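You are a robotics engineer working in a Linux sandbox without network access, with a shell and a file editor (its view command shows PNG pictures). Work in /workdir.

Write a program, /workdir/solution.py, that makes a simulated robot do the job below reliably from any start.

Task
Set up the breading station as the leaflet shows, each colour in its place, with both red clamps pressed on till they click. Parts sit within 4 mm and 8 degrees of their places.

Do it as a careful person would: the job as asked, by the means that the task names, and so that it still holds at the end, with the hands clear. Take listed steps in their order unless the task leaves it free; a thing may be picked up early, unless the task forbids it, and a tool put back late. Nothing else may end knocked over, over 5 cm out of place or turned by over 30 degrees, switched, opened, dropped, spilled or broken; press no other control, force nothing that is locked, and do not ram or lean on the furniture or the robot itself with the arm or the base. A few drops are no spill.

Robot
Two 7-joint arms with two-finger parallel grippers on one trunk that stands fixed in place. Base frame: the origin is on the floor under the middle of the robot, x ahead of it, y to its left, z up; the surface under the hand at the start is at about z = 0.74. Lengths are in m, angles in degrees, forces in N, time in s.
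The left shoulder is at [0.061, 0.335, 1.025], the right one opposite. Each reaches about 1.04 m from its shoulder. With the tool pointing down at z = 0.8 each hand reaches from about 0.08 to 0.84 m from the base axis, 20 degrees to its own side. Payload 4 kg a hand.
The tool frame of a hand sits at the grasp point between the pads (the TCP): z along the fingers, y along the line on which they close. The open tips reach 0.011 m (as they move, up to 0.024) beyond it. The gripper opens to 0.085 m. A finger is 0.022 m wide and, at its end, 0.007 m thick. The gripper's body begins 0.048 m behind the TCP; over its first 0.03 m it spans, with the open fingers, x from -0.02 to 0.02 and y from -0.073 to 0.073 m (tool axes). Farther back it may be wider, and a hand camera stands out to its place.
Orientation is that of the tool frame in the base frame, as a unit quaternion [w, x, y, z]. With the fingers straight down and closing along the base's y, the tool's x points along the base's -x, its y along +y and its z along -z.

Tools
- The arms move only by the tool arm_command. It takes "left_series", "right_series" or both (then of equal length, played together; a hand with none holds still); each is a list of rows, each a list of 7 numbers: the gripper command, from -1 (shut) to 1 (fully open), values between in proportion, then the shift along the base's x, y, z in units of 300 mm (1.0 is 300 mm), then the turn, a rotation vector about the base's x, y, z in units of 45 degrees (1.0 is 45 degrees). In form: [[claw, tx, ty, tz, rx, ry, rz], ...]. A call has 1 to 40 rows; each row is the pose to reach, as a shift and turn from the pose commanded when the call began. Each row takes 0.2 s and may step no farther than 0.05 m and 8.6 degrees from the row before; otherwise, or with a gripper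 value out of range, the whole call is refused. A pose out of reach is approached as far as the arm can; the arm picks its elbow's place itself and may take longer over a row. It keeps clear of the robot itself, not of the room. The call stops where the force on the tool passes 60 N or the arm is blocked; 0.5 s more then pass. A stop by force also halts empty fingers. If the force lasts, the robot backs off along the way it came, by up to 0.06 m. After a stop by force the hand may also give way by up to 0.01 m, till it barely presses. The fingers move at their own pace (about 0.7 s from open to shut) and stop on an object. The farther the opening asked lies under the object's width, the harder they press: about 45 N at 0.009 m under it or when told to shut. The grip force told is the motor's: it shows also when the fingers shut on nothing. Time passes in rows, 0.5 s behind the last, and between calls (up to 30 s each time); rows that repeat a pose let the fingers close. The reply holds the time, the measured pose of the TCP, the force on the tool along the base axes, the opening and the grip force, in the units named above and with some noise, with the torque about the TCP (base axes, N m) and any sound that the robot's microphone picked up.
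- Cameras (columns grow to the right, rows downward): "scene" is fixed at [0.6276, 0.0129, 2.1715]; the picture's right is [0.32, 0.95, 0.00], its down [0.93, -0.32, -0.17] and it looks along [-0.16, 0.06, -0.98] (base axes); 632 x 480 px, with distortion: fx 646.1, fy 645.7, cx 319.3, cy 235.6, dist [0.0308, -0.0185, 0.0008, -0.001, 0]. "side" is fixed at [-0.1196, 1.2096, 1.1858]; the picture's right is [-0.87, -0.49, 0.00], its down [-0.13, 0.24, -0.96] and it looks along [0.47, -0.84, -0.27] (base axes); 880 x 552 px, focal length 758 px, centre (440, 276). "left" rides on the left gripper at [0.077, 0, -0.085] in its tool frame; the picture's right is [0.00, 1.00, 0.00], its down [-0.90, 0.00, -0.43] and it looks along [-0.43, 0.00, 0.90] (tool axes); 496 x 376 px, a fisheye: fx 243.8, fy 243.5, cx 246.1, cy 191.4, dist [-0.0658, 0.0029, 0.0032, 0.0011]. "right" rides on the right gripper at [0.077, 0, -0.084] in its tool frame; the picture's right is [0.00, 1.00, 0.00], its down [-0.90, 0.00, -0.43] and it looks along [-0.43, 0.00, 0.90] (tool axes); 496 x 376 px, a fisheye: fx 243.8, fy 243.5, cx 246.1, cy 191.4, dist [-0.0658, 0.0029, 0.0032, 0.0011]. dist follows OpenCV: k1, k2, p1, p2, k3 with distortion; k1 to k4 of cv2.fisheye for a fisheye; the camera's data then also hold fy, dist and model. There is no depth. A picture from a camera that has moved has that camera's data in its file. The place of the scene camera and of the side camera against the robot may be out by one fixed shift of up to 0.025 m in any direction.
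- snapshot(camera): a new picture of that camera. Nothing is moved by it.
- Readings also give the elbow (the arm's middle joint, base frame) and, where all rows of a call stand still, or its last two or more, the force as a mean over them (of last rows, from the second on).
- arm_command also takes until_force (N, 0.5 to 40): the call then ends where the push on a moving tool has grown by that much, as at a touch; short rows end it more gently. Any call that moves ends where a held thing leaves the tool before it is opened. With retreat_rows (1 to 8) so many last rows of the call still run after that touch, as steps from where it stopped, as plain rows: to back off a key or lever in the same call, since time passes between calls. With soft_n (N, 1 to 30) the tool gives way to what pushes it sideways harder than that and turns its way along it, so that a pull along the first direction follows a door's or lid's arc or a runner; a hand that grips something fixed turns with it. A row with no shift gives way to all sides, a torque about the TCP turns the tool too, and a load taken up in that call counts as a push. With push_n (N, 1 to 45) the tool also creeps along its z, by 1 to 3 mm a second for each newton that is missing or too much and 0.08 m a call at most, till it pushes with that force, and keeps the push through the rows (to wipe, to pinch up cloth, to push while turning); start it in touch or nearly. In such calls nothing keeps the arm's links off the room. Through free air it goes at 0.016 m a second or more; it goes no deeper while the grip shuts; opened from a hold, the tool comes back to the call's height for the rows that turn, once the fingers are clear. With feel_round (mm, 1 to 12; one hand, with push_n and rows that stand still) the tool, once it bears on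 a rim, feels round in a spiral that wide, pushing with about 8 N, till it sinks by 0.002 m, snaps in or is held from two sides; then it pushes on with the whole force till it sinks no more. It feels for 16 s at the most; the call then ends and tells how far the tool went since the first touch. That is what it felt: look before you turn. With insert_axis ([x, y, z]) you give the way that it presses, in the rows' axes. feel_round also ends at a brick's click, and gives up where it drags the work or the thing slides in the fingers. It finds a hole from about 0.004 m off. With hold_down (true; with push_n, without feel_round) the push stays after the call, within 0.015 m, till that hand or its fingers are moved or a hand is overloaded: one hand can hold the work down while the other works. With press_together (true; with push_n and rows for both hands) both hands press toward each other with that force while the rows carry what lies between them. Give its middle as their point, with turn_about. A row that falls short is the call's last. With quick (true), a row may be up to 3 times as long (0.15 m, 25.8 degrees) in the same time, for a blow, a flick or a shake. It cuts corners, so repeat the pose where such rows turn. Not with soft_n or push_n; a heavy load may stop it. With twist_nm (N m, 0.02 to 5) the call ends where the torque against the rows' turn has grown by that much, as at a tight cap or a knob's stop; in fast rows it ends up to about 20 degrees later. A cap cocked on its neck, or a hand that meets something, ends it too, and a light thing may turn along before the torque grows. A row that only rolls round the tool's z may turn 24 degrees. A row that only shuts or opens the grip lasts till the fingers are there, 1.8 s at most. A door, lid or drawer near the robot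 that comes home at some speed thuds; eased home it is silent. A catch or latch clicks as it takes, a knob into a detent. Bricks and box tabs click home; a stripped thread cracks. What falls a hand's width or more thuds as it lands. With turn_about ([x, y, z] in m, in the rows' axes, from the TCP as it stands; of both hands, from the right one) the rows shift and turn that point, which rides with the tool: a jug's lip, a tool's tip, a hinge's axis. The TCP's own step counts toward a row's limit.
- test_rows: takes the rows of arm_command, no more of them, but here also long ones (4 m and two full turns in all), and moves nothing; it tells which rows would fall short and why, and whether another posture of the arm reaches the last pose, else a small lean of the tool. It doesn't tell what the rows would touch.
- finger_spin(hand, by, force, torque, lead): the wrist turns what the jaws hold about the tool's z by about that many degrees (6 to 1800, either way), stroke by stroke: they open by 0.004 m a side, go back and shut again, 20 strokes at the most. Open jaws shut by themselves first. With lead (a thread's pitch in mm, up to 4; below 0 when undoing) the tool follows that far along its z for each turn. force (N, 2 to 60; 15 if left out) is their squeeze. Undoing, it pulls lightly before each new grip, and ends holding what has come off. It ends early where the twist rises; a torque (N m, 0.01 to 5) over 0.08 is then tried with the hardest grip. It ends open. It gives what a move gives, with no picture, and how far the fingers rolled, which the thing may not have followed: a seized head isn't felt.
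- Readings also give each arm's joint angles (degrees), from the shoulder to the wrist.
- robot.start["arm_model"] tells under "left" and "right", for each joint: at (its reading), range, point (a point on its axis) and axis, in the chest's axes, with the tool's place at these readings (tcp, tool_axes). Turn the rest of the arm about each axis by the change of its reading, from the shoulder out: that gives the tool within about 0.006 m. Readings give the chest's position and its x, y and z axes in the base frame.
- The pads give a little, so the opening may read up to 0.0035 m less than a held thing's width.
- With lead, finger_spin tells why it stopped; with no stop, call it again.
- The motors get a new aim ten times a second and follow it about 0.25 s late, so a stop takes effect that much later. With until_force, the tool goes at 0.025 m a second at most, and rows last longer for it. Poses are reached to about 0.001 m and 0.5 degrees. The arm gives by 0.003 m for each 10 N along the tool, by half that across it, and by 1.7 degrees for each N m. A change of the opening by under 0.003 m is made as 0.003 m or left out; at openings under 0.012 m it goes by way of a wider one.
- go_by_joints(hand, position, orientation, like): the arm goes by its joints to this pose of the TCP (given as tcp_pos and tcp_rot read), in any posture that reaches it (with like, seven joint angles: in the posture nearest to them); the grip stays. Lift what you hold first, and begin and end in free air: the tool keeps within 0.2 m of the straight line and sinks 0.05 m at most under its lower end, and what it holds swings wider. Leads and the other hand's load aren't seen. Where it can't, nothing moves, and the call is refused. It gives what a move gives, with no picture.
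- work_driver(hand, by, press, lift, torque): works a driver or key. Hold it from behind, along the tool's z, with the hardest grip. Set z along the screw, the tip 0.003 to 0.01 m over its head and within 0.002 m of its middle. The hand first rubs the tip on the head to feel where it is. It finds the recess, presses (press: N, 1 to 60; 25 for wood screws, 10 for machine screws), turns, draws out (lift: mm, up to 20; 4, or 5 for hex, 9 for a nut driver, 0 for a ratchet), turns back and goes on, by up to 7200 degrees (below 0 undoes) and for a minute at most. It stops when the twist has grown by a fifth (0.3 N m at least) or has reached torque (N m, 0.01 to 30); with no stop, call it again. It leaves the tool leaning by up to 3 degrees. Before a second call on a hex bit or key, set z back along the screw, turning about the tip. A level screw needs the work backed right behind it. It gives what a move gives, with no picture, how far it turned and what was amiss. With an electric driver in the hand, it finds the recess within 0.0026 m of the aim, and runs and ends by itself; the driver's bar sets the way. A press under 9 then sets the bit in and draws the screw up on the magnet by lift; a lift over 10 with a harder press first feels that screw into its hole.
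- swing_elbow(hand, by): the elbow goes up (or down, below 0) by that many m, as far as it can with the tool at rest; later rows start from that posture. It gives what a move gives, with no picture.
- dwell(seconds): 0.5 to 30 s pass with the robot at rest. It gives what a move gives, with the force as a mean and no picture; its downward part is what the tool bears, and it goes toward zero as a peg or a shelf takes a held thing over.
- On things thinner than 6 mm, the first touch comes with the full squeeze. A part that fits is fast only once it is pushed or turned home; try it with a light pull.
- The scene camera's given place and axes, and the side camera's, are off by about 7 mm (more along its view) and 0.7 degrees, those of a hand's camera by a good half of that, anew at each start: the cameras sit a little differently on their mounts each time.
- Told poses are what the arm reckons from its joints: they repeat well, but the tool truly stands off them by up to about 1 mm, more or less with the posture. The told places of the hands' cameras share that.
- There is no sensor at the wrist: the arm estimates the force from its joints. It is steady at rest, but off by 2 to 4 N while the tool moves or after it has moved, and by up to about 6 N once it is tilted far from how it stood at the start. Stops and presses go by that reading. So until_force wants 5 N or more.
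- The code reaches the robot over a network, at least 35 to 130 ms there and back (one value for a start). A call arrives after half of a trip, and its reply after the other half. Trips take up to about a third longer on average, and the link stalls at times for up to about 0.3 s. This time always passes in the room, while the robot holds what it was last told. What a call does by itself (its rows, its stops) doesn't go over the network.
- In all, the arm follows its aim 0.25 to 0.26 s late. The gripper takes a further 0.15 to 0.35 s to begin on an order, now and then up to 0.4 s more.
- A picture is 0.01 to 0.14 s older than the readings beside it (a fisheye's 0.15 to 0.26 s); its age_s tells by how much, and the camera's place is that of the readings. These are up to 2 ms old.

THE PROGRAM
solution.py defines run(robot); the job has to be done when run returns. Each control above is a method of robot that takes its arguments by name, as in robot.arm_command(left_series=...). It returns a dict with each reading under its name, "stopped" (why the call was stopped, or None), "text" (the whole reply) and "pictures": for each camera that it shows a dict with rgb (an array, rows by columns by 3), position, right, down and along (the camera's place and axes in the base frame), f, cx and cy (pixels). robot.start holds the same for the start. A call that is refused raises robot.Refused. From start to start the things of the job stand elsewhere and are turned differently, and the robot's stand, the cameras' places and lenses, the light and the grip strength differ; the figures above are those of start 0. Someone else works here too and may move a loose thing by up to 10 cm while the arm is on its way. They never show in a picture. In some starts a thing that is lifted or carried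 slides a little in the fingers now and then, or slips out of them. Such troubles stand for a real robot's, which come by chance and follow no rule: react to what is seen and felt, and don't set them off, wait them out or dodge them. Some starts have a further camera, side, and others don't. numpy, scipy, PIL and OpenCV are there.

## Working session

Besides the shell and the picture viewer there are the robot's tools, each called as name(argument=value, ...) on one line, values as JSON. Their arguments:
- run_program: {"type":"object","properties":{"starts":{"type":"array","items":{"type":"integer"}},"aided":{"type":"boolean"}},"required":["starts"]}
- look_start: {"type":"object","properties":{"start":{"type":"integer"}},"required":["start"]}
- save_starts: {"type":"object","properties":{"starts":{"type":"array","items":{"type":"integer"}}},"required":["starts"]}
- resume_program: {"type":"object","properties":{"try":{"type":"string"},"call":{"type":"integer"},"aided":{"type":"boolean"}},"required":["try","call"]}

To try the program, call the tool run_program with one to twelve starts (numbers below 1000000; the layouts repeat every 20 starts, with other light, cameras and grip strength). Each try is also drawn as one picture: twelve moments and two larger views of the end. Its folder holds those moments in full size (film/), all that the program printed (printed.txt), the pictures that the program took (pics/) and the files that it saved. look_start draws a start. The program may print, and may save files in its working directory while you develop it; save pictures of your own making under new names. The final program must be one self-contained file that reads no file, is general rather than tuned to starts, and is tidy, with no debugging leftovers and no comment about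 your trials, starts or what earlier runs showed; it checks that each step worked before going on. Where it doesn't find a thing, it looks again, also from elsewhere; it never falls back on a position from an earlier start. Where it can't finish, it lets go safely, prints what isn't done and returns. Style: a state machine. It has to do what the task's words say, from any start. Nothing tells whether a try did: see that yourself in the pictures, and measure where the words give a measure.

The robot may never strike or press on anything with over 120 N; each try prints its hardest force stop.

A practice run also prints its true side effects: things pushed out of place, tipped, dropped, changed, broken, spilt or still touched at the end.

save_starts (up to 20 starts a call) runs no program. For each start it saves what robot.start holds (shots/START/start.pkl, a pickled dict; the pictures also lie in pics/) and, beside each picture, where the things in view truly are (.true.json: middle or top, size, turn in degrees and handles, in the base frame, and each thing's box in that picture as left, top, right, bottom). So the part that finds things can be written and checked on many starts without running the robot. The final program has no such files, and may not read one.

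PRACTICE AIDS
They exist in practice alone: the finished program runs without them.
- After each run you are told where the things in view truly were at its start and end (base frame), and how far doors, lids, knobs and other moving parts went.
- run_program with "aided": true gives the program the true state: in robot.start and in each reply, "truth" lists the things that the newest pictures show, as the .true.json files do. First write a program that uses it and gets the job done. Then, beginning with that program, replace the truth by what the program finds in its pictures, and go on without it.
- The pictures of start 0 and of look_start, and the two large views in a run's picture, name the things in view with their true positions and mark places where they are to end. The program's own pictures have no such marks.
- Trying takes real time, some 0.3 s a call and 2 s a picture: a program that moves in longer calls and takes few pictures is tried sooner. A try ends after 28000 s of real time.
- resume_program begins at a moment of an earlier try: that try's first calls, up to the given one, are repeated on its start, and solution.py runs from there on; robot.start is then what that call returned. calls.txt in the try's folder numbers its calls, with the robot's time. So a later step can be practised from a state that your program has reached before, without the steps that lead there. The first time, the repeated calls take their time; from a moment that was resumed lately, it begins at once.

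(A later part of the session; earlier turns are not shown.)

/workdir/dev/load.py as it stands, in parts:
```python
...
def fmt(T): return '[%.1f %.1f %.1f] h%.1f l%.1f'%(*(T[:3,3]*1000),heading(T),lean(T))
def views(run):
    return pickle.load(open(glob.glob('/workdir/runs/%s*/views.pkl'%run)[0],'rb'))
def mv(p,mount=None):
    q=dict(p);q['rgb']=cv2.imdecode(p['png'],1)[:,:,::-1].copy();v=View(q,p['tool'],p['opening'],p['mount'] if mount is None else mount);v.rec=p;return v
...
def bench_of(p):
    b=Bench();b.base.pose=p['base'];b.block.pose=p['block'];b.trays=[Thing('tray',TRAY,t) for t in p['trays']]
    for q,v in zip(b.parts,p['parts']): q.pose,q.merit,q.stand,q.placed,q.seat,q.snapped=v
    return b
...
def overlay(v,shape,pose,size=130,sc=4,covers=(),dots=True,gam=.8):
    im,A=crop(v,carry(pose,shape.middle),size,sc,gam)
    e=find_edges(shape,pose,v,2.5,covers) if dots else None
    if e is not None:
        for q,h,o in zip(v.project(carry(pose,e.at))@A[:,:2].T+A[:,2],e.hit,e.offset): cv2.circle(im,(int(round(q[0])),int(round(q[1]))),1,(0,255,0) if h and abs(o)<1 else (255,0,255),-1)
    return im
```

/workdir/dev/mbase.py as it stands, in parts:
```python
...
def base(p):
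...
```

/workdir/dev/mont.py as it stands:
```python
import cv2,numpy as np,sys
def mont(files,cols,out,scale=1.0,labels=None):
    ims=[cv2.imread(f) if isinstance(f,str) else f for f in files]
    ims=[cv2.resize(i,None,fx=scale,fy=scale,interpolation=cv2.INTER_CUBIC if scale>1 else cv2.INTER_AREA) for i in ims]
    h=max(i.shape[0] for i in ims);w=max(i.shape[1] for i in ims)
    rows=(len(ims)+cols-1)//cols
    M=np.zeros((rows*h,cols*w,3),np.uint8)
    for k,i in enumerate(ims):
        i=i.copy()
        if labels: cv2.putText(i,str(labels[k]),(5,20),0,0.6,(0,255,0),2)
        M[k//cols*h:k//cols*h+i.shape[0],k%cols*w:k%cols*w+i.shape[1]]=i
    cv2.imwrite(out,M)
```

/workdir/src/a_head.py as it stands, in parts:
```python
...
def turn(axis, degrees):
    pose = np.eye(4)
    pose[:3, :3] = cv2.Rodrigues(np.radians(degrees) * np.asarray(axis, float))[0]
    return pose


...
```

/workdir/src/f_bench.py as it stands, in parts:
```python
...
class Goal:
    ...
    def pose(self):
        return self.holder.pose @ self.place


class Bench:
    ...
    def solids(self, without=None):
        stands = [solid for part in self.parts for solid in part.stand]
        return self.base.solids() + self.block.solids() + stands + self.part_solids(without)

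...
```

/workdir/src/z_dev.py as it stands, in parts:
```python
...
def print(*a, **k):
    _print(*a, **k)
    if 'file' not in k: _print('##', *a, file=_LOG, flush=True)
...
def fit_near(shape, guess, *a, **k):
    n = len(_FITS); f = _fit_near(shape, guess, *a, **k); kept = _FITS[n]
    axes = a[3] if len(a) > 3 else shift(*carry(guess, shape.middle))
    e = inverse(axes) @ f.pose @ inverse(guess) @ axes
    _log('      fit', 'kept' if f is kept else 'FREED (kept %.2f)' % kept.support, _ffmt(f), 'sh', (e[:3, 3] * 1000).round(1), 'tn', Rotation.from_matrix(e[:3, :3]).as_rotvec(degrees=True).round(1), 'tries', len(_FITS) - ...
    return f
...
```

```bash
cd /workdir; cat dev/load.py dev/lg.sh dev/ed.py dev/t32.py dev/t27.py; ls runs | tail -30
```

```text
import glob,pickle,sys,time
for f in sorted(glob.glob('/workdir/src/[a-y]_*.py')): exec(compile(open(f).read(),f,'exec'))
from mont import mont
def mk(pic,mount):
    T=np.eye(4);T[:3,:3]=pic['R'];T[:3,3]=pic['p'];return View(pic,T,pic['width'],mount)
def show(view,items,sc=2,covers=(),crop=None,gam=1):
    im=cv2.resize(np.clip(255*(view.image[:,:,::-1]/255)**gam,0,255).astype(np.uint8),None,fx=sc,fy=sc,interpolation=cv2.INTER_CUBIC);U=[]
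    for shape,pose in items:
        e=find_edges(shape,pose,view,2.5,covers)
        if e is None: continue
        uv=(view.project(carry(pose,e.at))+.5)*sc-.5;U.append(uv)
        for q,h,o in zip(uv,e.hit,e.offset): cv2.circle(im,(int(round(q[0])),int(round(q[1]))),1 if sc>1.5 else 0,(0,255,0) if h and abs(o)<1 else (255,0,255),-1)
    if crop and U:
        c=(np.concatenate(U).min(0)+np.concatenate(U).max(0))/2;im=cv2.getRectSubPix(im,(crop,crop),tuple(map(float,c)))
    return im
def fmt(T): return '[%.1f %.1f %.1f] h%.1f l%.1f'%(*(T[:3,3]*1000),heading(T),lean(T))
def views(run):
    return pickle.load(open(glob.glob('/workdir/runs/%s*/views.pkl'%run)[0],'rb'))
def mv(p,mount=None):
    q=dict(p);q['rgb']=cv2.imdecode(p['png'],1)[:,:,::-1].copy();v=View(q,p['tool'],p['opening'],p['mount'] if mount is None else mount);v.rec=p;return v
PARTS={p.name:p for p in station_parts()}
def bench_of(p):
    b=Bench();b.base.pose=p['base'];b.block.pose=p['block'];b.trays=[Thing('tray',TRAY,t) for t in p['trays']]
    for q,v in zip(b.parts,p['parts']): q.pose,q.merit,q.stand,q.placed,q.seat,q.snapped=v
    return b
def crop(v,point,size=130,sc=4,gam=.8):
    c=v.project(np.array([point]))[0];A=np.array([[sc,0,size*sc/2-c[0]*sc],[0,sc,size*sc/2-c[1]*sc]])
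    im=cv2.warpAffine(cv2.imdecode(v.rec['png'],1),A,(size*sc,size*sc),flags=cv2.INTER_CUBIC)
    return np.clip(255*(im/255)**gam,0,255).astype(np.uint8),A
def overlay(v,shape,pose,size=130,sc=4,covers=(),dots=True,gam=.8):
    im,A=crop(v,carry(pose,shape.middle),size,sc,gam)
    e=find_edges(shape,pose,v,2.5,covers) if dots else None
    if e is not None:
        for q,h,o in zip(v.project(carry(pose,e.at))@A[:,:2].T+A[:,2],e.hit,e.offset): cv2.circle(im,(int(round(q[0])),int(round(q[1]))),1,(0,255,0) if h and abs(o)<1 else (255,0,255),-1)
    return im
#!/bin/bash
# lg.sh run pattern before after [nth]
f=$(ls -d /workdir/runs/$1*)/log.txt; n=$(grep -n -- "$2" $f | sed -n "${5:-1}p" | cut -d: -f1); s=$((n-($3))); [ $s -lt 1 ] && s=1
sed -n "${s},$((n+$4))p" $f | sed -e "s/{'until_force': 8}/uf/; s/every row is in reach/ok/; s/ rows / /; s/STOPPED the push on the tool/STOP/" | cut -c1-${W:-200}
def sub(f,a,b):
    f='/workdir/src/'+f if '/' not in f else f
    s=open(f).read(); assert s.count(a)==1,(f,a,s.count(a)); open(f,'w').write(s.replace(a,b))
from load import *
import os
runs=sorted(os.path.basename(d) for d in glob.glob('../runs/007_*')+glob.glob('../runs/010_*'))
deck=np.array([(x,y,z) for x in range(-170,171,10) for y,z in((-106,30),(31,30),(-37,20),(-70,20),(0,20),(63,44))])*MM
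ring=np.array([(x,y,0) for x in range(-170,171,10) for y in(-150,-135,135,150)])*MM
out=[]
for run in runs:
    V=views(run)
    for hand in ('left','right'):
        P=[p for p in V[:30] if p['hand']==hand and p['state']=='survey']
        if len(P)<12: continue
        last=V[26];base=last['base'];vs=[mv(p,P[-1]['mount']) for p in P[:12]]
        def col(pts,vs,cov=()):
            c=np.concatenate([sample(v.image,v.project(pts)[None])[0][v.sees(pts,cov)] for v in vs]);return np.median(c,0)
        d=col(carry(base,deck),vs[:8]);t=col(carry(base,ring),vs[:8],moved(base,BASE.solids))
        poses=last['poses'] if 'poses' in last else {q.name:q.pose for q in bench_of(last).parts}
        T=poses.get('white pan') if hand=='left' else next((T for n,T in poses.items() if 'grid' in n and T is not None),None)
        pts=np.array([(x,y,4) for x in range(-30,31,6) for y in range(-40,41,6)] if hand=='left' else [(x,y,9) for x in range(-36,37,8) for y in range(-48,49,8)])*MM
        w=col(carry(T,pts),vs[8:]) if T is not None else np.full(3,np.nan)
        out.append((hand=='left',d,t,w))
        r=lambda c:'%3.0f %.2f %.2f'%(c[1],c[0]/c[1],c[2]/c[1])
        print(run[-3:],hand[0],'deck',r(d),'table',r(t),'white',r(w),'| white/deck %.2f %.2f  white/table %.2f %.2f'%(*((w/d)/(w/d)[1])[::2],*((w/t)/(w/t)[1])[::2]))
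for k in (1,2,3):
    c=np.array([o[k] for o in out]);print(np.nanmedian(c,0),np.nanmedian(c/c[:,1:2],0))
from load import *
class R: start=pickle.load(open('../shots/1/start.pkl','rb'))
def tfmt(T): return '[%.1f %.1f %.1f] h%.0f l%.0f' % (*(T[:3, 3] * 1000), heading(T @ DOWN), lean(T @ DOWN))
def state(run):
    P,base,block,trays=pickle.load(open('state%s.pkl'%run,'rb'));b=Bench();b.base.pose=base;b.block.pose=block;b.trays=[Thing('tray',TRAY,t) for t in trays]
    for p,(T,m,s) in zip(b.parts,P): p.pose,p.merit,p.stand=T,m,s
    return b
hands=[Hand(R,'left'),Hand(R,'right')]
def play(b,n=30):
    at=None
    while b.loose() and n:
        n-=1;w=b.loose();due=[p for p in w if p.step==w[0].step];t=time.time()
        pl=Planner(b,hands,at);plan=pl.next_plan(due)
        if not plan: print('  NO PLAN',[p.name for p in due],'%.1fs'%(time.time()-t));return
        p=plan.part;at=plan.hand
        print('  %-14s %s %-5s cost %.2f grasp %s -> %s %s detour %.1f %.1fs'%(p.name,fmt(p.pose),at.name,pl.cost,tfmt(plan.grasp.pose),plan.goal.holder.name,fmt(plan.goal.pose),plan.goal.detour,time.time()-t),flush=True)
        p.pose=plan.goal.pose
        if not plan.goal.detour: p.snapped=p.snaps;assert b.check_seat(p)
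if __name__=='__main__':
  for run in sys.argv[1:]:
    print(run);b=state(run)
    for p in b.parts:
        if p.pose is None:
            if run=='205': p.pose=spot(303.8,399,744)@turn(Z,177)
            else:
                V=views('007_start'+run);b.hunt(p,Overhead([mv(V[i]) for i in range(21,25)],(.48,b.base.pose[1,3]-.35),.28))
    play(b)
002_start5
003_start0
004_start0
005_start0
006_start101
006_start102
006_start105
006_start114
007_start200
007_start201
007_start202
007_start203
007_start204
007_start205
007_start206
007_start207
007_start213
007_start214
007_start218
007_start219
008_start2
009_start2
010_start301
010_start302
010_start304
010_start305
010_start306
010_start313
010_start314
010_start317
```

```bash
cd /workdir; for s in 301 304 305 306 314 317; do echo "--- $s"; grep '##' runs/010_start$s/log.txt | uniq -c | head -14; done; echo; W=190 dev/lg.sh 010_start301 "## clamp: it did not go in" 22 22
```

```text
--- 301
      2 ## clamp: it did not go in
      1 ## The breading station is set up.
--- 304
      1 ## green spoon: set down to be taken anew
      1 ## green spoon: it has moved
      1 ## green spoon: set down to be taken anew
      1 ## The breading station is set up.
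--- 305
      1 ## black shaker: not where it was
      1 ## orange spoon: not properly in its place
      4 ## orange spoon: it did not go in
      1 ## orange spoon: set down to be taken anew
      1 ## The breading station is set up.
--- 306
      1 ## yellow sign: not properly in its place
      1 ## The breading station is set up.
--- 314
      1 ## white pan: it did not go in
      1 ## clamp: it did not go in
      1 ## blue shaker: not properly in its place
      2 ## purple shaker: it did not go in
      1 ## The breading station is set up.
--- 317
      1 ## orange spoon: set down to be taken anew
      1 ## clamp: it did not go in
      2 ## blue sign: it did not go in
      1 ## orange spoon: not where it was
      1 ## green spoon: the base is not where it was
      1 ## The base was not found.
      1 ## green spoon: nowhere to put it
      1 ## green spoon: set down to be taken anew
      1 ## green spoon: the base is not where it was
      1 ## The base was not found.
      1 ## green spoon: nowhere to put it
      1 ## green spoon: set down to be taken anew
      1 ## green spoon: the base is not where it was
      1 ## The base was not found.

      fit kept [368.9 -328.8 744.1] h87.4 l0.1 sup 0.96 n 126 col 0.99 merit 0.96 sh [-0.1  0.1  0.1] tn [ 0.  -0.1  0.3] tries 1
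   track clamp True newest 0.95 n 42
   225 t390 r 2  -> [0.3694, -0.3284, 0.7744] F[-0.6, 0.3, 2.6] w26.0 j[10, 31, 12, 132, -21, 18, -72]  
   226 t392 r 8  -> [0.3694, -0.3284, 0.8038] F[-2.3, -0.4, 1.0] w26.0 j[13, 26, 17, 131, -18, 24, -74]  
   227 view 82
      fit kept [369.0 -328.7 773.5] h87.3 l0.1 sup 0.90 n 24 col 0.98 merit 0.54 sh [-0.2 -0.  -0. ] tn [-0.1 -0.   0. ] tries 1
== carry clamp real 650
   228 t396 r 17  -> [0.4274, -0.0176, 0.8832] F[-1.1, -0.4, -0.5] w26.0 j[52, 33, 18, 94, -12, 55, -117]  
   229 view 83
      fit kept [427.2 -18.0 853.1] h93.0 l0.3 sup 0.87 n 24 col 0.98 merit 0.52 sh [-0.1 -0.2 -0.2] tn [-0.  -0.2 -0. ] tries 5
   holder base True [460.7 46.4 739.9] h-87.1 l0.2 sup 0.99 n 189 col 0.62 merit 0.99
   230 t397 r 1  -> [0.4268, -0.0174, 0.863] F[0.5, 0.3, 1.4] w26.0 j[52, 35, 18, 95, -13, 52, -116]  
   231 t399 r 5 uf -> [0.4266, -0.0167, 0.8493] F[-0.8, 0.1, 1.6] w26.0 j[52, 36, 18, 96, -13, 50, -116]  
   232 view 84
      fit kept [426.1 -17.1 819.1] h92.8 l0.2 sup 0.76 n 24 col 0.98 merit 0.46 sh [-0.1  0.1 -0.1] tn [-0.1 -0.1  0.2] tries 5
   holder base True [460.8 46.8 739.8] h-87.1 l0.2 sup 0.98 n 154 col 0.30 merit 0.69
== insert clamp real 665
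   233 t400 r 2 uf -> [0.4275, -0.0164, 0.8459] F[-1.2, 0.1, 0.7] w26.0 j[52, 37, 18, 96, -13, 49, -116]  
   234 t401 r 9 uf -> [0.4273, -0.0165, 0.8425] F[-2.1, -0.5, 0.2] w26.0 j[52, 37, 17, 96, -14, 49, -116] STOPPED stopped in row 5 (right hand): the force on the tool changed by as much as  
   235 view 85
      fit kept [426.8 -16.7 812.4] h92.8 l0.2 sup 0.65 n 24 col 0.98 merit 0.39 sh [-0.3  0.  -0.2] tn [-0.1 -0.1  0.1] tries 13
   236 t403 r 4  -> [0.4276, -0.0164, 0.853] F[-1.2, -0.9, -1.2] w26.0 j[52, 36, 18, 96, -13, 50, -116]  
## clamp: it did not go in
== carry clamp real 677
   237 t405 r 6  -> [0.4277, -0.0166, 0.8829] F[-1.0, 1.1, 0.7] w26.0 j[52, 34, 18, 93, -12, 55, -116]  
   238 view 86
      fit kept [427.2 -17.2 852.6] h93.5 l0.4 sup 0.86 n 24 col 0.98 merit 0.52 sh [ 0.  -0.2 -0. ] tn [-0.1 -0.1  0. ] tries 5
   holder base True [460.9 46.5 739.8] h-87.1 l0.2 sup 0.98 n 196 col 0.62 merit 0.98
   239 t406 r 1  -> [0.4267, -0.0171, 0.8629] F[-0.9, 1.3, 2.2] w26.0 j[52, 35, 18, 95, -13, 52, -116]  
   240 t407 r 5 uf -> [0.4273, -0.0169, 0.8494] F[-0.9, 0.4, 2.8] w26.0 j[52, 36, 18, 96, -13, 50, -116]  
   241 view 87
      fit kept [427.0 -17.4 819.2] h92.9 l0.2 sup 0.76 n 24 col 0.98 merit 0.45 sh [-0.  -0.1 -0.1] tn [-0.1 -0.1  0.1] tries 5
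   holder base True [461.1 46.7 739.8] h-87.1 l0.2 sup 0.98 n 154 col 0.59 merit 0.97
== insert clamp real 689
   242 t408 r 2 uf -> [0.4277, -0.0168, 0.8452] F[-1.2, 0.5, 2.9] w26.0 j[52, 37, 18, 96, -14, 49, -116]  
   243 t411 r 9 uf -> [0.4273, -0.0168, 0.8318] F[-0.5, 0.4, 5.4] w26.0 j[52, 38, 17, 97, -14, 47, -115]  
   244 view 88
      fit kept [426.8 -17.0 801.7] h92.8 l0.2 sup 0.84 n 24 col 0.98 merit 0.50 sh [-0.3  0.1 -0.2] tn [-0.1 -0.1  0.1] tries 5
== press clamp real 699
   245 t413 r 21 {'until_force': 20} -> [0.4273, -0.0168, 0.8318] F[-1.2, 0.3, 3.0] w26.0 j[52, 38, 17, 97, -14, 47, -115] STOPPED stopped in row 9 (right hand): the force on the tool change
   246 t417 r 21 {'until_force': 40} -> [0.4272, -0.0172, 0.8308] F[-4.1, -1.4, 5.9] w26.0 j[52, 38, 17, 97, -14, 47, -115] STOPPED stopped in row 16 (right hand): the force on the tool chan
== release clamp real 719
   247 t419 r 2  -> [0.4269, -0.0161, 0.8308] F[-0.8, 0.1, 2.5] w40.5 j[52, 38, 17, 97, -14, 47, -115]  
   248 t420 r 3  -> [0.4272, -0.0161, 0.8507] F[-0.3, 1.3, 0.7] w40.5 j[52, 36, 18, 96, -14, 50, -116]  
   249 t421 r 4  -> [0.4266, -0.0159, 0.9005] F[0.1, 0.3, 0.1] w40.5 j[53, 32, 19, 92, -12, 57, -117]  
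```

```bash
cd /workdir; grep -h "feel_round" runs/010_*/log.txt | cut -c1-520; echo; W=200 dev/lg.sh 010_start305 "## orange spoon: not properly" 30 3
```

```text
   542 t884 l 3 rows {'push_n': 8, 'feel_round': 2, 'insert_axis': [0, 0, -1]} -> [0.3811, 0.1584, 0.874] F[2.2, 0.3, 0.4] w19.2 j[41, 21, 16, 118, -9, 41, -110] STOPPED stopped in row 3 (left hand): it sank and bears again, or is held from two  the left tool went since the first touch: [0.0, 0.0031, -0.0238]
   552 t900 l 3 rows {'push_n': 8, 'feel_round': 3, 'insert_axis': [0, 0, -1]} -> [0.3806, 0.1596, 0.874] F[-0.1, -1.2, 2.1] w19.2 j[41, 20, 16, 119, -8, 40, -111] STOPPED stopped in row 3 (left hand): it sank and bears again, or is held from two  the left tool went since the first touch: [-0.0002, 0.0035, -0.0239]
   87 t192 l 3 rows {'push_n': 8, 'feel_round': 2, 'insert_axis': [0, 0, -1]} -> [0.4939, 0.0742, 0.8002] F[-0.3, -0.6, 8.9] w2.7 j[52, 42, 30, 102, -29, 36, -96]  the left tool went since the first touch: [-0.0018, 0.0034, -0.0034]
   292 t488 r 3 rows {'push_n': 8, 'feel_round': 2, 'insert_axis': [0, 0, -1]} -> [0.5502, 0.0102, 0.8342] F[0.5, -2.3, -0.3] w40.0 j[19, 50, -36, 80, 43, 55, 113] STOPPED stopped in row 3 (right hand): it sank and bears again, or is held from two the right tool went since the first touch: [-0.0014, 0.0004, -0.0111]
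   488 t789 l 3 rows {'push_n': 8, 'feel_round': 2, 'insert_axis': [0, 0, -1]} -> [0.6734, -0.0533, 0.8421] F[0.1, 3.6, 6.0] w37.5 j[43, 55, 14, 61, 0, 47, -35]  the left tool went since the first touch: [-0.0002, 0.0, -0.0001]
   365 t605 r 3 rows {'push_n': 8, 'feel_round': 2, 'insert_axis': [0, 0, -1]} -> [0.5938, 0.1431, 0.8543] F[-3.2, -2.7, 10.0] w5.1 j[24, 58, -24, 56, 1, 54, 56]  the right tool went since the first touch: [0.0, 0.0, -0.0007]

   493 view 172
      fit kept [384.0 -365.1 776.0] h-90.7 l4.0 sup 0.91 n 54 col 0.97 merit 0.91 sh [-0.1  0.7 -0.1] tn [ 0.2 -0.1  0.4] tries 1
== carry orange spoon real 1373
   494 t813 r 29  -> [0.3838, 0.1144, 1.0079] F[-0.2, -0.8, -0.3] w19.2 j[62, 31, 23, 73, -21, 74, -112]  
   495 t815 r 7  -> [0.3805, 0.1543, 0.9388] F[-0.6, -0.6, -1.0] w19.2 j[68, 38, 26, 77, -25, 64, -125]  
   496 view 173
      fit kept [389.0 156.0 825.0] h91.4 l0.3 sup 0.80 n 54 col 0.91 merit 0.80 sh [-0.1  1.5 -0.2] tn [-0.   0.1  0.3] tries 5
   holder base True [481.8 3.8 739.6] h91.2 l0.2 sup 0.65 n 74 col 0.53 merit 0.61
   497 t816 r 1  -> [0.3838, 0.155, 0.9176] F[-0.4, -0.9, -0.3] w19.2 j[67, 39, 25, 78, -26, 61, -124]  
   498 t818 r 5 uf -> [0.3828, 0.1551, 0.904] F[0.4, -1.3, 0.0] w19.2 j[67, 40, 25, 80, -27, 59, -124]  
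   499 view 174
      fit kept [391.1 157.7 790.3] h91.4 l0.6 sup 0.90 n 54 col 0.91 merit 0.90 sh [-0.3  1.5 -0.3] tn [-0.2 -0.4  0.2] tries 1
   holder base True [481.7 3.0 739.6] h91.2 l0.2 sup 0.75 n 54 col 0.45 merit 0.65
== insert orange spoon real 1394
   500 t819 r 2 uf -> [0.3825, 0.1545, 0.9013] F[0.9, -1.3, -1.0] w19.2 j[67, 40, 25, 80, -27, 58, -124]  
   501 t822 r 13 uf -> [0.3823, 0.1535, 0.8749] F[-0.1, -0.5, 2.1] w19.2 j[67, 42, 24, 82, -28, 54, -123]  
   502 view 175
      fit FREED (kept 0.54) [391.1 156.5 761.6] h90.9 l0.7 sup 0.71 n 40 col 0.91 merit 0.71 sh [-1.2  0.7 -0.8] tn [-0.9 -0.4  0.2] tries 5
== release orange spoon real 1403
   503 t823 r 2  -> [0.3823, 0.1535, 0.8749] F[-0.1, -0.5, 2.3] w19.2 j[67, 42, 24, 82, -28, 54, -123]  
   504 t825 r 2  -> [0.3823, 0.1535, 0.8738] F[-0.3, -1.0, -0.1] w36.0 j[67, 42, 24, 82, -28, 54, -122]  
   505 t826 r 3  -> [0.3819, 0.1504, 0.8934] F[0.2, -1.0, -2.4] w36.0 j[67, 40, 25, 82, -27, 56, -123]  
   506 t828 r 4  -> [0.3821, 0.142, 0.9425] F[0.0, -1.7, -0.8] w36.0 j[67, 36, 26, 79, -24, 63, -125]  
== inspect orange spoon real 1412
   507 view 176
   508 t830 r 6  -> [0.3225, 0.1399, 0.9724] F[-0.4, -0.7, -0.6] w36.0 j[75, 30, 27, 84, -22, 63, -131]  
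   509 view 177
   holder base True [481.6 3.0 739.6] h91.2 l0.2 sup 0.75 n 134 col 0.44 merit 0.64
      fit FREED (kept 0.27) [392.7 155.7 759.3] h92.6 l3.9 sup 0.84 n 122 col 0.93 merit 0.84 sh [-3.1  1.1 -1.4] tn [-1.6 -3.8  1.4] tries 10
   seat orange spoon False 3.5 mm 4.3 deg
## orange spoon: not properly in its place
== choose orange spoon real 1416
   plan orange spoon [392.7 155.7 759.3] h92.6 l3.9 right cost 0.12 grasp [-1.3 9.8 114.3] h180 l10 goal base [391.5 156.1 760.1] h91.2 l0.2 detour 0.0
== approach orange spoon real 1416
```

```bash
cd /workdir; ls runs/010_start305 | head -20; grep -h "seat " runs/010_*/log.txt | awk '{k=$2" "$3; if ($3=="True"||$3=="False") {k=$2; d=$4; a=$6} else {d=$5; a=$7}; print k, d, a}' | sort | awk '{k=$1; if (NF==4) k=$1" "$2; s[k]=s[k]" "$(NF-1)"/"$NF} END {for (k in s) print k":"s[k]}' | sort | cut -c1-330
```

```text
calls.txt
film
film.png
log.txt
pics
printed.txt
solution.py
views.pkl
black shaker: 0.1/0.4 0.2/0.9 0.3/0.8 0.4/0.6 0.4/1.0 0.5/0.4 0.5/0.7 0.6/0.5 0.8/0.6 1.2/0.6 1.2/0.7 1.3/0.3 196.0/0.3 369.7/0.4
blue pan: 0.3/0.9 0.3/1.1 0.5/0.4 0.5/0.5 0.6/0.4 0.7/0.4 0.7/0.6 0.7/0.7 0.8/0.4 0.8/0.4 1.0/0.2 1.0/0.4 1.2/0.6 358.7/94.3 400.1/92.5
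blue shaker: 0.4/0.2 0.4/0.3 0.5/0.2 0.5/0.4 0.7/0.1 0.7/0.4 0.8/0.2 0.9/0.4 0.9/0.7 1.0/0.2 1.2/0.3 1.4/0.2 4.1/7.1
blue sign: 0.4/0.8 0.5/0.3 0.7/0.7 0.7/1.2 0.8/0.2 0.8/0.2 0.8/0.3 1.3/1.7 1.4/0.7 1.9/1.5 2.1/3.5 2.3/2.5
clamp: 0.1/0.3 0.2/0.1 0.2/0.3 0.2/0.3 0.2/0.7 0.2/0.9 0.2/0.9 0.3/0.2 0.3/0.4 0.3/0.4 0.3/0.7 0.3/0.8 0.4/0.3 0.4/0.4 0.4/1.0 0.5/0.3 0.5/0.7 0.6/0.5 0.6/0.5 0.6/1.0 0.7/1.0 0.8/0.4 0.8/0.6 0.9/0.4
green spoon: 0.4/0.5 0.4/1.0 0.5/0.4 0.5/0.8 0.6/0.3 0.7/0.3 0.8/1.8 0.9/0.3 1.1/0.5 1.1/1.5 1.4/0.9
grid: 0.2/0.3 0.2/0.3 0.3/0.2 0.3/0.5 0.3/0.5 0.3/0.6 0.3/0.6 0.3/0.6 0.4/0.2 0.4/0.2 0.4/0.2 0.4/0.2 0.4/0.3 0.4/0.4 0.4/0.6 0.5/0.1 0.5/0.3 0.5/0.3 0.5/0.3 0.6/0.2 0.6/1.0 0.7/0.2 0.7/0.5 0.7/0.5 0.7/0.5 0.8/0.2 0.8/0.2 0.8/0.2 0.8/0.3 0.8/0.3 0.8/0.6 0.8/0.7 0.9/0.4 1.1/0.3 1.5/0.3 1.7/0.5 152.0/86.7
orange spoon: 0.2/0.7 0.3/0.8 0.4/0.7 0.5/0.6 0.8/1.5 1.1/1.2 1.1/1.5 1.2/1.0 1.3/1.1 1.7/1.2 1.8/0.7 156.3/176.6 213.1/127.4 216.0/143.0 217.1/58.9 217.7/124.4 253.6/125.5 257.8/174.9 3.5/4.3
purple shaker: 0.3/0.4 0.4/0.4 0.4/0.5 0.5/0.2 0.5/0.7 0.7/0.3 0.7/0.4 0.8/0.7 0.8/0.8 0.8/0.8 0.9/0.1 0.9/0.8 185.4/72.7
white pan: 0.1/0.4 0.4/0.3 0.6/0.3 0.6/0.4 0.6/0.5 0.7/0.2 0.9/0.4 1.0/0.4 1.2/0.3 1.2/0.4 1.3/0.5 2.3/0.8 278.6/97.3 295.4/167.0 295.7/167.5 302.8/172.4
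white sign: 0.6/0.6 0.7/0.8 0.7/1.0 0.8/0.8 0.8/2.0 1.3/0.8 1.4/1.6 1.5/0.4 1.6/1.9 1.6/2.5 2.1/3.2 2.3/0.8
yellow pan: 0.3/0.9 0.5/0.4 0.6/0.4 0.6/0.5 0.7/0.3 0.7/0.4 0.7/0.5 0.7/0.7 0.8/0.4 0.8/0.5 1.0/0.3 1.4/0.3 1.7/0.4
yellow sign: 0.3/0.6 0.4/0.7 0.5/0.4 0.6/0.5 0.8/0.4 1.5/0.8 2.0/3.5 2.0/3.6 2.4/3.6 2.6/3.1 2.7/2.7 2.9/2.8 4.8/180.0
```

```bash
cd /workdir; W=200 dev/lg.sh 010_start305 "## orange spoon: not properly" -4 75 | grep -v "view\|track" | cut -c1-190
```

```text
   510 test_rows right hand would fall short: row 4, 5, 6, 7 (row 4: joint 7 at its end (1 is at the shoulder); short by 0.002 m and 99.0 degrees; another posture of the arm reaches the last
== choose orange spoon real 1418
   plan orange spoon [392.7 155.7 759.3] h92.6 l3.9 left cost 0.22 grasp [-0.0 9.8 114.4] h0 l0 goal base [391.5 156.1 760.1] h91.2 l0.2 detour 0.0
== approach orange spoon real 1418
   511 t839 r 40  -> [0.269, -0.6239, 1.0317] F[0.2, 0.3, 0.0] w36.0 j[-2, 14, 68, 102, -15, 74, -72]  
   512 t841 r 7  -> [0.2497, -0.7195, 1.0393] F[1.4, 0.1, 0.1] w36.0 j[-22, 26, 65, 88, -24, 81, -66]  
   513 test_rows left hand would fall short: row 4, 5, 6, 7, 8 (row 4: joint 6, 7 at its end (1 is at the shoulder); short by 0.013 m and 40.0 degrees; another posture of the arm reaches the
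== choose orange spoon real 1429
   plan orange spoon [392.7 155.7 759.3] h92.6 l3.9 left cost 0.02 grasp [0.0 9.8 114.4] h180 l0 goal base [391.5 156.1 760.1] h91.2 l0.2 detour 0.0
== approach orange spoon real 1429
   514 test_rows ok
   515 t848 l 31  -> [0.4313, 0.1627, 0.9769] F[-1.5, 0.4, 0.5] w35.5 j[40, 15, 20, 103, -6, 59, -110]  
      fit kept [390.7 155.7 758.8] h91.1 l2.7 sup 0.85 n 72 col 0.90 merit 0.85 sh [-0.7 -0.3 -0.3] tn [ 0.6  1.1 -1.5] tries 14
   517 t851 l 7  -> [0.3726, 0.1593, 0.9432] F[0.7, -1.8, 0.3] w35.5 j[44, 12, 18, 115, -5, 51, -114]  
      fit kept [392.2 158.2 759.9] h91.5 l3.2 sup 0.82 n 123 col 0.92 merit 0.82 sh [0.7 1.2 0.9] tn [ 1.1 -0.7  0.5] tries 14
== grasp orange spoon real 1439
   519 t852 l 2  -> [0.3738, 0.1575, 0.9134] F[0.2, -1.0, 1.9] w35.5 j[45, 15, 18, 117, -4, 46, -116]  
   520 t855 l 10 uf -> [0.3757, 0.1579, 0.8735] F[0.4, -0.5, 2.1] w35.5 j[44, 20, 17, 120, -6, 38, -115]  
      fit kept [392.4 158.9 760.4] h91.5 l3.3 sup 0.83 n 176 col 0.95 merit 0.83 sh [0.2 0.4 0.5] tn [ 0.2 -0.   0. ] tries 14
   522 t857 l 3 uf -> [0.377, 0.1581, 0.8736] F[0.9, -0.1, 1.3] w35.5 j[43, 20, 17, 120, -6, 39, -114]  
   523 t858 l 2  -> [0.3772, 0.1581, 0.8736] F[1.4, -0.3, 1.0] w19.2 j[43, 20, 17, 120, -6, 39, -114]  
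   524 t860 l 8  -> [0.3764, 0.1577, 0.9039] F[1.7, -0.7, 0.6] w19.2 j[44, 16, 18, 117, -5, 45, -115]  
      fit FREED (kept 0.66) [391.3 158.1 790.6] h91.1 l2.3 sup 0.92 n 52 col 0.96 merit 0.92 sh [ 0.7  1.5 -0. ] tn [ 0.9 -0.5  0.4] tries 13
== carry orange spoon real 1453
   526 t862 l 6  -> [0.381, 0.1545, 0.9381] F[0.8, -1.7, 1.6] w19.2 j[44, 15, 18, 111, -5, 54, -115]  
      fit kept [391.4 154.7 824.2] h91.3 l0.1 sup 0.94 n 51 col 0.96 merit 0.94 sh [0.1 1.3 0.1] tn [ 0.9 -0.3  0.3] tries 1
   holder base True [481.4 4.0 739.6] h91.4 l0.2 sup 0.82 n 93 col 0.60 merit 0.82
   528 t863 l 1  -> [0.3815, 0.157, 0.9181] F[1.2, -2.3, 2.8] w19.2 j[43, 17, 18, 113, -6, 51, -114]  
   529 t865 l 5 uf -> [0.3809, 0.1562, 0.9043] F[-0.2, 0.1, 1.3] w19.2 j[43, 18, 18, 115, -6, 48, -113]  
      fit kept [391.6 157.0 790.6] h91.4 l0.7 sup 0.71 n 50 col 0.96 merit 0.71 sh [-0.   0.6 -0. ] tn [ 0.5 -0.   0. ] tries 5
   holder base True [482.0 4.3 739.6] h91.4 l0.2 sup 0.93 n 72 col 0.50 merit 0.85
== insert orange spoon real 1462
   531 t866 l 2 uf -> [0.3829, 0.1567, 0.9011] F[-0.1, -2.1, 2.6] w19.2 j[42, 19, 17, 114, -7, 48, -111]  
   532 t869 l 13 uf -> [0.3822, 0.1571, 0.8742] F[2.3, -1.5, 5.3] w19.2 j[41, 22, 17, 117, -8, 43, -111]  
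      fit FREED (kept 0.57) [390.7 162.0 760.1] h90.5 l2.3 sup 0.87 n 40 col 0.96 merit 0.87 sh [1.2 1.4 0.2] tn [1.2 1.7 0.8] tries 13
   534 t872 l 8  -> [0.3818, 0.1572, 0.9071] F[1.2, -0.9, 1.2] w19.2 j[42, 18, 18, 114, -7, 50, -112]  
## orange spoon: it did not go in
== carry orange spoon real 1475
   535 t873 l 6  -> [0.3812, 0.1564, 0.9389] F[0.3, -1.5, 1.5] w19.2 j[42, 14, 18, 113, -7, 53, -113]  
      fit FREED (kept 0.60) [392.3 152.7 825.7] h92.6 l2.6 sup 0.94 n 52 col 0.96 merit 0.94 sh [ 0.9  1.4 -0.5] tn [ 1.1 -0.8 -0.3] tries 6
   holder base True [481.4 4.3 739.6] h91.4 l0.2 sup 0.78 n 88 col 0.63 merit 0.78
   537 t874 l 1  -> [0.3805, 0.155, 0.9168] F[-1.1, -1.6, 2.0] w19.2 j[44, 17, 18, 113, -5, 51, -114]  
   538 t876 l 5 uf -> [0.3805, 0.1562, 0.9042] F[0.2, -2.0, 1.3] w19.2 j[43, 18, 18, 114, -6, 48, -113]  
      fit FREED (kept 0.55) [390.1 160.0 790.2] h90.8 l1.6 sup 0.94 n 52 col 0.96 merit 0.94 sh [0.9 1.5 0.1] tn [1.5 0.4 0. ] tries 7
   holder base True [482.1 3.7 739.6] h91.4 l0.2 sup 0.88 n 47 col 0.50 merit 0.81
== insert orange spoon real 1483
   540 t877 l 2 uf -> [0.3816, 0.1552, 0.9012] F[0.3, -1.8, 1.4] w19.2 j[42, 18, 17, 115, -7, 46, -112]  
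   541 t878 l 13 uf -> [0.3809, 0.1552, 0.8978] F[-1.4, -1.3, 2.4] w19.2 j[42, 18, 17, 116, -8, 46, -112] STOPPED stopped in row 4 (left hand): the force on the tool changed by as much as w 
   542 t884 l 3 {'push_n': 8, 'feel_round': 2, 'insert_axis': [0, 0, -1]} -> [0.3811, 0.1584, 0.874] F[2.2, 0.3, 0.4] w19.2 j[41, 21, 16, 118, -9, 41, -110] STOPPED stopped in row 3 (left ha
      fit FREED (kept 0.57) [390.4 165.6 759.7] h90.5 l4.0 sup 0.86 n 40 col 0.81 merit 0.86 sh [0.4 1.2 0.6] tn [1.8 4.5 1.1] tries 13
   544 t887 l 8  -> [0.3811, 0.1585, 0.9087] F[0.6, -1.4, 0.0] w19.2 j[42, 17, 17, 115, -7, 48, -112]  
## orange spoon: it did not go in
== carry orange spoon real 1507
   545 t889 l 6  -> [0.381, 0.1568, 0.9385] F[0.6, -1.4, -0.2] w19.2 j[40, 13, 18, 114, -9, 50, -110]  
      fit FREED (kept 0.64) [392.8 149.0 827.5] h94.0 l5.3 sup 0.90 n 52 col 0.96 merit 0.90 sh [ 1.9  1.6 -2.3] tn [ 1.5 -1.1 -1.6] tries 13
   holder base True [481.6 4.1 739.6] h91.5 l0.2 sup 0.82 n 98 col 0.50 merit 0.75
   547 t890 l 1  -> [0.3811, 0.1541, 0.9154] F[0.6, -0.7, 2.6] w19.2 j[44, 17, 17, 113, -4, 50, -114]  
   548 t891 l 5 uf -> [0.38, 0.1551, 0.9011] F[-0.4, -1.6, 0.8] w19.2 j[43, 19, 17, 115, -5, 47, -113]  
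```

```bash
cd /workdir; W=200 dev/lg.sh 010_start306 "## yellow sign: not properly" 24 16 | grep -v "view" | cut -c1-170; echo; W=200 dev/lg.sh 010_start314 "## blue shaker: not properly" 24 16 | grep -v "view" | cut -c1-170
```

```text
      fit kept [510.3 -177.8 820.3] h89.4 l0.7 sup 0.96 n 57 col 0.66 merit 0.96 sh [-0.   0.2 -0. ] tn [-0.1  0.5  0.2] tries 1
   holder base True [462.4 -55.0 739.8] h-90.3 l0.1 sup 0.84 n 121 col 0.39 merit 0.68
   339 t541 r 1  -> [0.5086, -0.1942, 0.8871] F[0.8, 0.1, -2.6] w4.9 j[-2, 32, -18, 98, 1, 50, 75]  
   340 t543 r 5 uf -> [0.5098, -0.1941, 0.8736] F[0.7, -1.4, -2.9] w4.9 j[-2, 33, -18, 99, 1, 47, 75]  
      fit kept [510.2 -179.0 786.2] h89.8 l0.3 sup 1.00 n 57 col 0.75 merit 1.00 sh [ 0.   0.1 -0. ] tn [0.  0.7 0.2] tries 1
   holder base True [462.3 -55.6 739.9] h-90.1 l0.1 sup 0.88 n 112 col 0.44 merit 0.75
== insert yellow sign real 914
   342 t544 r 2 uf -> [0.5097, -0.1941, 0.8709] F[0.9, -1.5, -1.8] w4.9 j[-2, 33, -18, 99, 1, 46, 75]  
   343 t547 r 12 uf -> [0.5097, -0.1948, 0.848] F[0.8, -0.8, -1.9] w4.9 j[-1, 35, -18, 101, 2, 43, 75]  
      fit kept [509.9 -180.2 760.4] h89.8 l0.4 sup 0.99 n 46 col 0.74 merit 0.99 sh [ 0.1 -0.   0.1] tn [0.1 0.3 0.2] tries 1
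== release yellow sign real 926
   345 t548 r 2  -> [0.5097, -0.1947, 0.848] F[1.3, -0.4, -1.8] w22.9 j[-1, 36, -18, 100, 2, 44, 75]  
   346 t550 r 3  -> [0.5106, -0.1986, 0.8682] F[2.1, -0.8, -4.3] w22.9 j[-1, 33, -17, 99, 0, 47, 77]  
   347 t551 r 4  -> [0.5103, -0.2059, 0.9169] F[0.6, -1.0, -3.5] w22.9 j[-2, 29, -18, 96, -1, 55, 77]  
== inspect yellow sign real 933
   349 t553 r 6  -> [0.4499, -0.2063, 0.9472] F[1.2, -0.5, -1.7] w22.9 j[-4, 20, -19, 104, -3, 55, 77]  
   holder base True [462.0 -54.7 739.8] h-90.3 l0.2 sup 0.91 n 285 col 0.35 merit 0.69
      fit FREED (kept 0.69) [514.2 -179.2 760.6] h89.8 l0.1 sup 0.92 n 116 col 0.58 merit 0.90 sh [ 4.8 -0.3  0.6] tn [0.1 0.1 0. ] tries 3
   seat yellow sign False 4.8 mm 180.0 deg
## yellow sign: not properly in its place
== choose yellow sign real 936
   plan yellow sign [514.2 -179.2 760.6] h89.8 l0.1 right cost 0.00 grasp [-0.0 0.0 78.6] h0 l0 goal base [509.5 -178.9 760.0] h89.7 l0.2 detour 0.0
== approach yellow sign real 936
   351 test_rows right hand would fall short: row 4, 5, 6, 7, 8 (row 4: joint 6, 7 at its end (1 is at the shoulder); short by 0.002 m and 16.0 degrees; another posture o
== choose yellow sign real 938
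   plan yellow sign [514.2 -179.2 760.6] h89.8 l0.1 right cost 0.00 grasp [0.0 -0.0 78.6] h180 l0 goal base [509.5 -178.9 760.0] h89.7 l0.2 detour 0.0
== approach yellow sign real 938
   352 test_rows ok
   353 t555 r 5  -> [0.4543, -0.1786, 0.9393] F[0.0, 0.2, -3.0] w22.9 j[9, 23, -17, 100, 8, 58, 62]  
      fit kept [510.4 -181.6 759.1] h89.4 l3.2 sup 0.96 n 58 col 0.80 merit 0.96 sh [-1.6 -1.5 -1.6] tn [-1.2  3.  -0.4] tries 1
   track yellow sign True newest 0.95 n 58
   355 t557 r 7  -> [0.5178, -0.1781, 0.9069] F[-0.6, 0.1, -2.3] w22.9 j[9, 34, -15, 87, 9, 63, 64]  
      fit kept [509.1 -180.5 760.4] h89.6 l3.6 sup 0.95 n 116 col 0.74 merit 0.95 sh [-0.9  0.7  1.2] tn [0.6 0.6 0.2] tries 1
   track yellow sign True newest 0.95 n 58

      fit kept [678.4 97.3 822.9] h-0.6 l0.1 sup 0.90 n 51 col 0.98 merit 0.90 sh [ 0.1  0.6 -0.1] tn [0.3 0.1 0. ] tries 1
   holder base True [591.1 -53.2 739.6] h-90.7 l0.2 sup 0.90 n 104 col 0.50 merit 0.82
   396 t650 l 1  -> [0.6773, 0.0955, 0.8866] F[1.7, 0.9, -1.4] w37.5 j[33, 52, 21, 58, -10, 66, -46]  
   397 t652 l 5 uf -> [0.677, 0.0955, 0.8708] F[1.1, 1.6, 0.5] w37.5 j[33, 52, 21, 60, -10, 64, -46]  
      fit kept [679.3 95.9 788.4] h-0.6 l0.1 sup 0.93 n 51 col 0.98 merit 0.93 sh [-0.1  0.7 -0.1] tn [0.3 0.2 0. ] tries 1
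   holder base True [590.9 -53.8 739.7] h-90.6 l0.2 sup 0.87 n 88 col 0.76 merit 0.87
== insert blue shaker real 1148
   399 t653 l 2 uf -> [0.6769, 0.0955, 0.8699] F[0.3, 0.3, -1.0] w37.5 j[34, 52, 21, 60, -10, 62, -46]  
   400 t657 l 14 uf -> [0.677, 0.0955, 0.8431] F[1.5, 3.4, 3.5] w37.5 j[34, 54, 21, 62, -11, 59, -47]  
      fit kept [679.5 96.4 760.7] h-0.5 l0.3 sup 0.82 n 36 col 0.98 merit 0.73 sh [-0.1  0.6 -0. ] tn [0.4 0.1 0. ] tries 5
== release blue shaker real 1161
   402 t659 l 2  -> [0.6769, 0.0953, 0.8431] F[0.9, 1.4, 2.7] w51.6 j[34, 54, 21, 62, -11, 59, -47]  
   403 t660 l 3  -> [0.6738, 0.093, 0.8617] F[0.9, 2.9, -1.1] w51.6 j[34, 52, 21, 61, -10, 61, -47]  
   404 t662 l 4  -> [0.6656, 0.089, 0.9102] F[0.6, 0.6, 0.3] w51.6 j[35, 49, 22, 59, -9, 67, -48]  
== inspect blue shaker real 1169
   406 t664 l 6  -> [0.6359, 0.141, 0.9393] F[0.1, -0.3, 1.3] w51.6 j[33, 41, 22, 70, -8, 64, -44]  
   holder base True [591.0 -53.2 739.8] h-90.5 l0.2 sup 0.86 n 285 col 0.63 merit 0.86
      fit FREED (kept 0.65) [673.0 89.4 761.3] h2.2 l7.1 sup 0.83 n 73 col 0.99 merit 0.83 sh [-2.4 -3.1  1.3] tn [-4.7  5.3  2.7] tries 10
   seat blue shaker False 4.1 mm 7.1 deg
## blue shaker: not properly in its place
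== choose blue shaker real 1173
   plan blue shaker [673.0 89.4 761.3] h2.2 l7.1 left cost 0.10 grasp [-2.3 0.0 81.8] h180 l10 goal base [679.3 96.1 759.6] h-0.5 l0.2 detour 0.0
== approach blue shaker real 1175
   408 test_rows ok
   409 t668 l 7  -> [0.6697, 0.1624, 0.9374] F[-0.8, 0.7, 1.3] w51.6 j[18, 45, 10, 60, -11, 70, -11]  
      fit kept [673.1 88.1 760.7] h1.8 l7.4 sup 0.78 n 35 col 0.96 merit 0.68 sh [-0.2 -0.7 -0.6] tn [-0.8 -0.4 -0.3] tries 13
   track blue shaker True newest 0.78 n 35
   411 t670 l 7  -> [0.6701, 0.1025, 0.9108] F[0.7, 1.9, -0.4] w51.6 j[23, 48, 9, 58, -12, 68, -16]  
      fit kept [670.5 87.2 760.0] h1.2 l8.9 sup 0.77 n 71 col 0.99 merit 0.77 sh [-1.3 -0.5 -0.9] tn [-0.5  1.6 -0.7] tries 14
   track blue shaker True newest 0.76 n 36
== grasp blue shaker real 1185
   413 t672 l 3  -> [0.6751, 0.1001, 0.8813] F[3.0, 1.5, 1.5] w51.6 j[22, 51, 8, 57, -12, 67, -14]  
   414 t675 l 11 uf -> [0.6776, 0.0958, 0.8407] F[-0.7, 1.3, 0.1] w51.6 j[22, 54, 8, 59, -12, 62, -14]  
```

```bash
cd /workdir/dev; cat > t33.py <<'E'
from load import *
V=views('010_start314')
idx=[i for i,p in enumerate(V) if p['part']=='blue shaker' and p['state']=='inspect'][:2]
print(idx)
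ims=[]
for i in idx:
    v=mv(V[i]);b=bench_of(V[i]);part=b.parts[V[i]['index']];goal=b.base.pose@part.seat@turn(Z,90)
    ims+= [overlay(v,part.shape,goal,110,4,b.solids(part)),overlay(v,part.shape,goal,110,4,dots=False)]
vs=[mv(V[i]) for i in idx]
f=fit_near(part.shape,goal,vs,((1, 1, 0.5, 1, 1, 2), (5, 5, 5, 4, 4, 8)),b.solids(part));print(fmt(f.pose),f.support)
ims=[ims[0],ims[1],overlay(vs[0],part.shape,f.pose,110,4,b.solids(part)),ims[2],ims[3],overlay(vs[1],part.shape,f.pose,110,4,b.solids(part))]
cv2.imwrite('../view/a.png',np.vstack([np.hstack(ims[:3]),np.hstack(ims[3:])]))
E
OMP_NUM_THREADS=1 python t33.py
```

```text
[137, 138]
[673.1 89.1 761.4] h1.9 l7.2 0.8380731647068314
```

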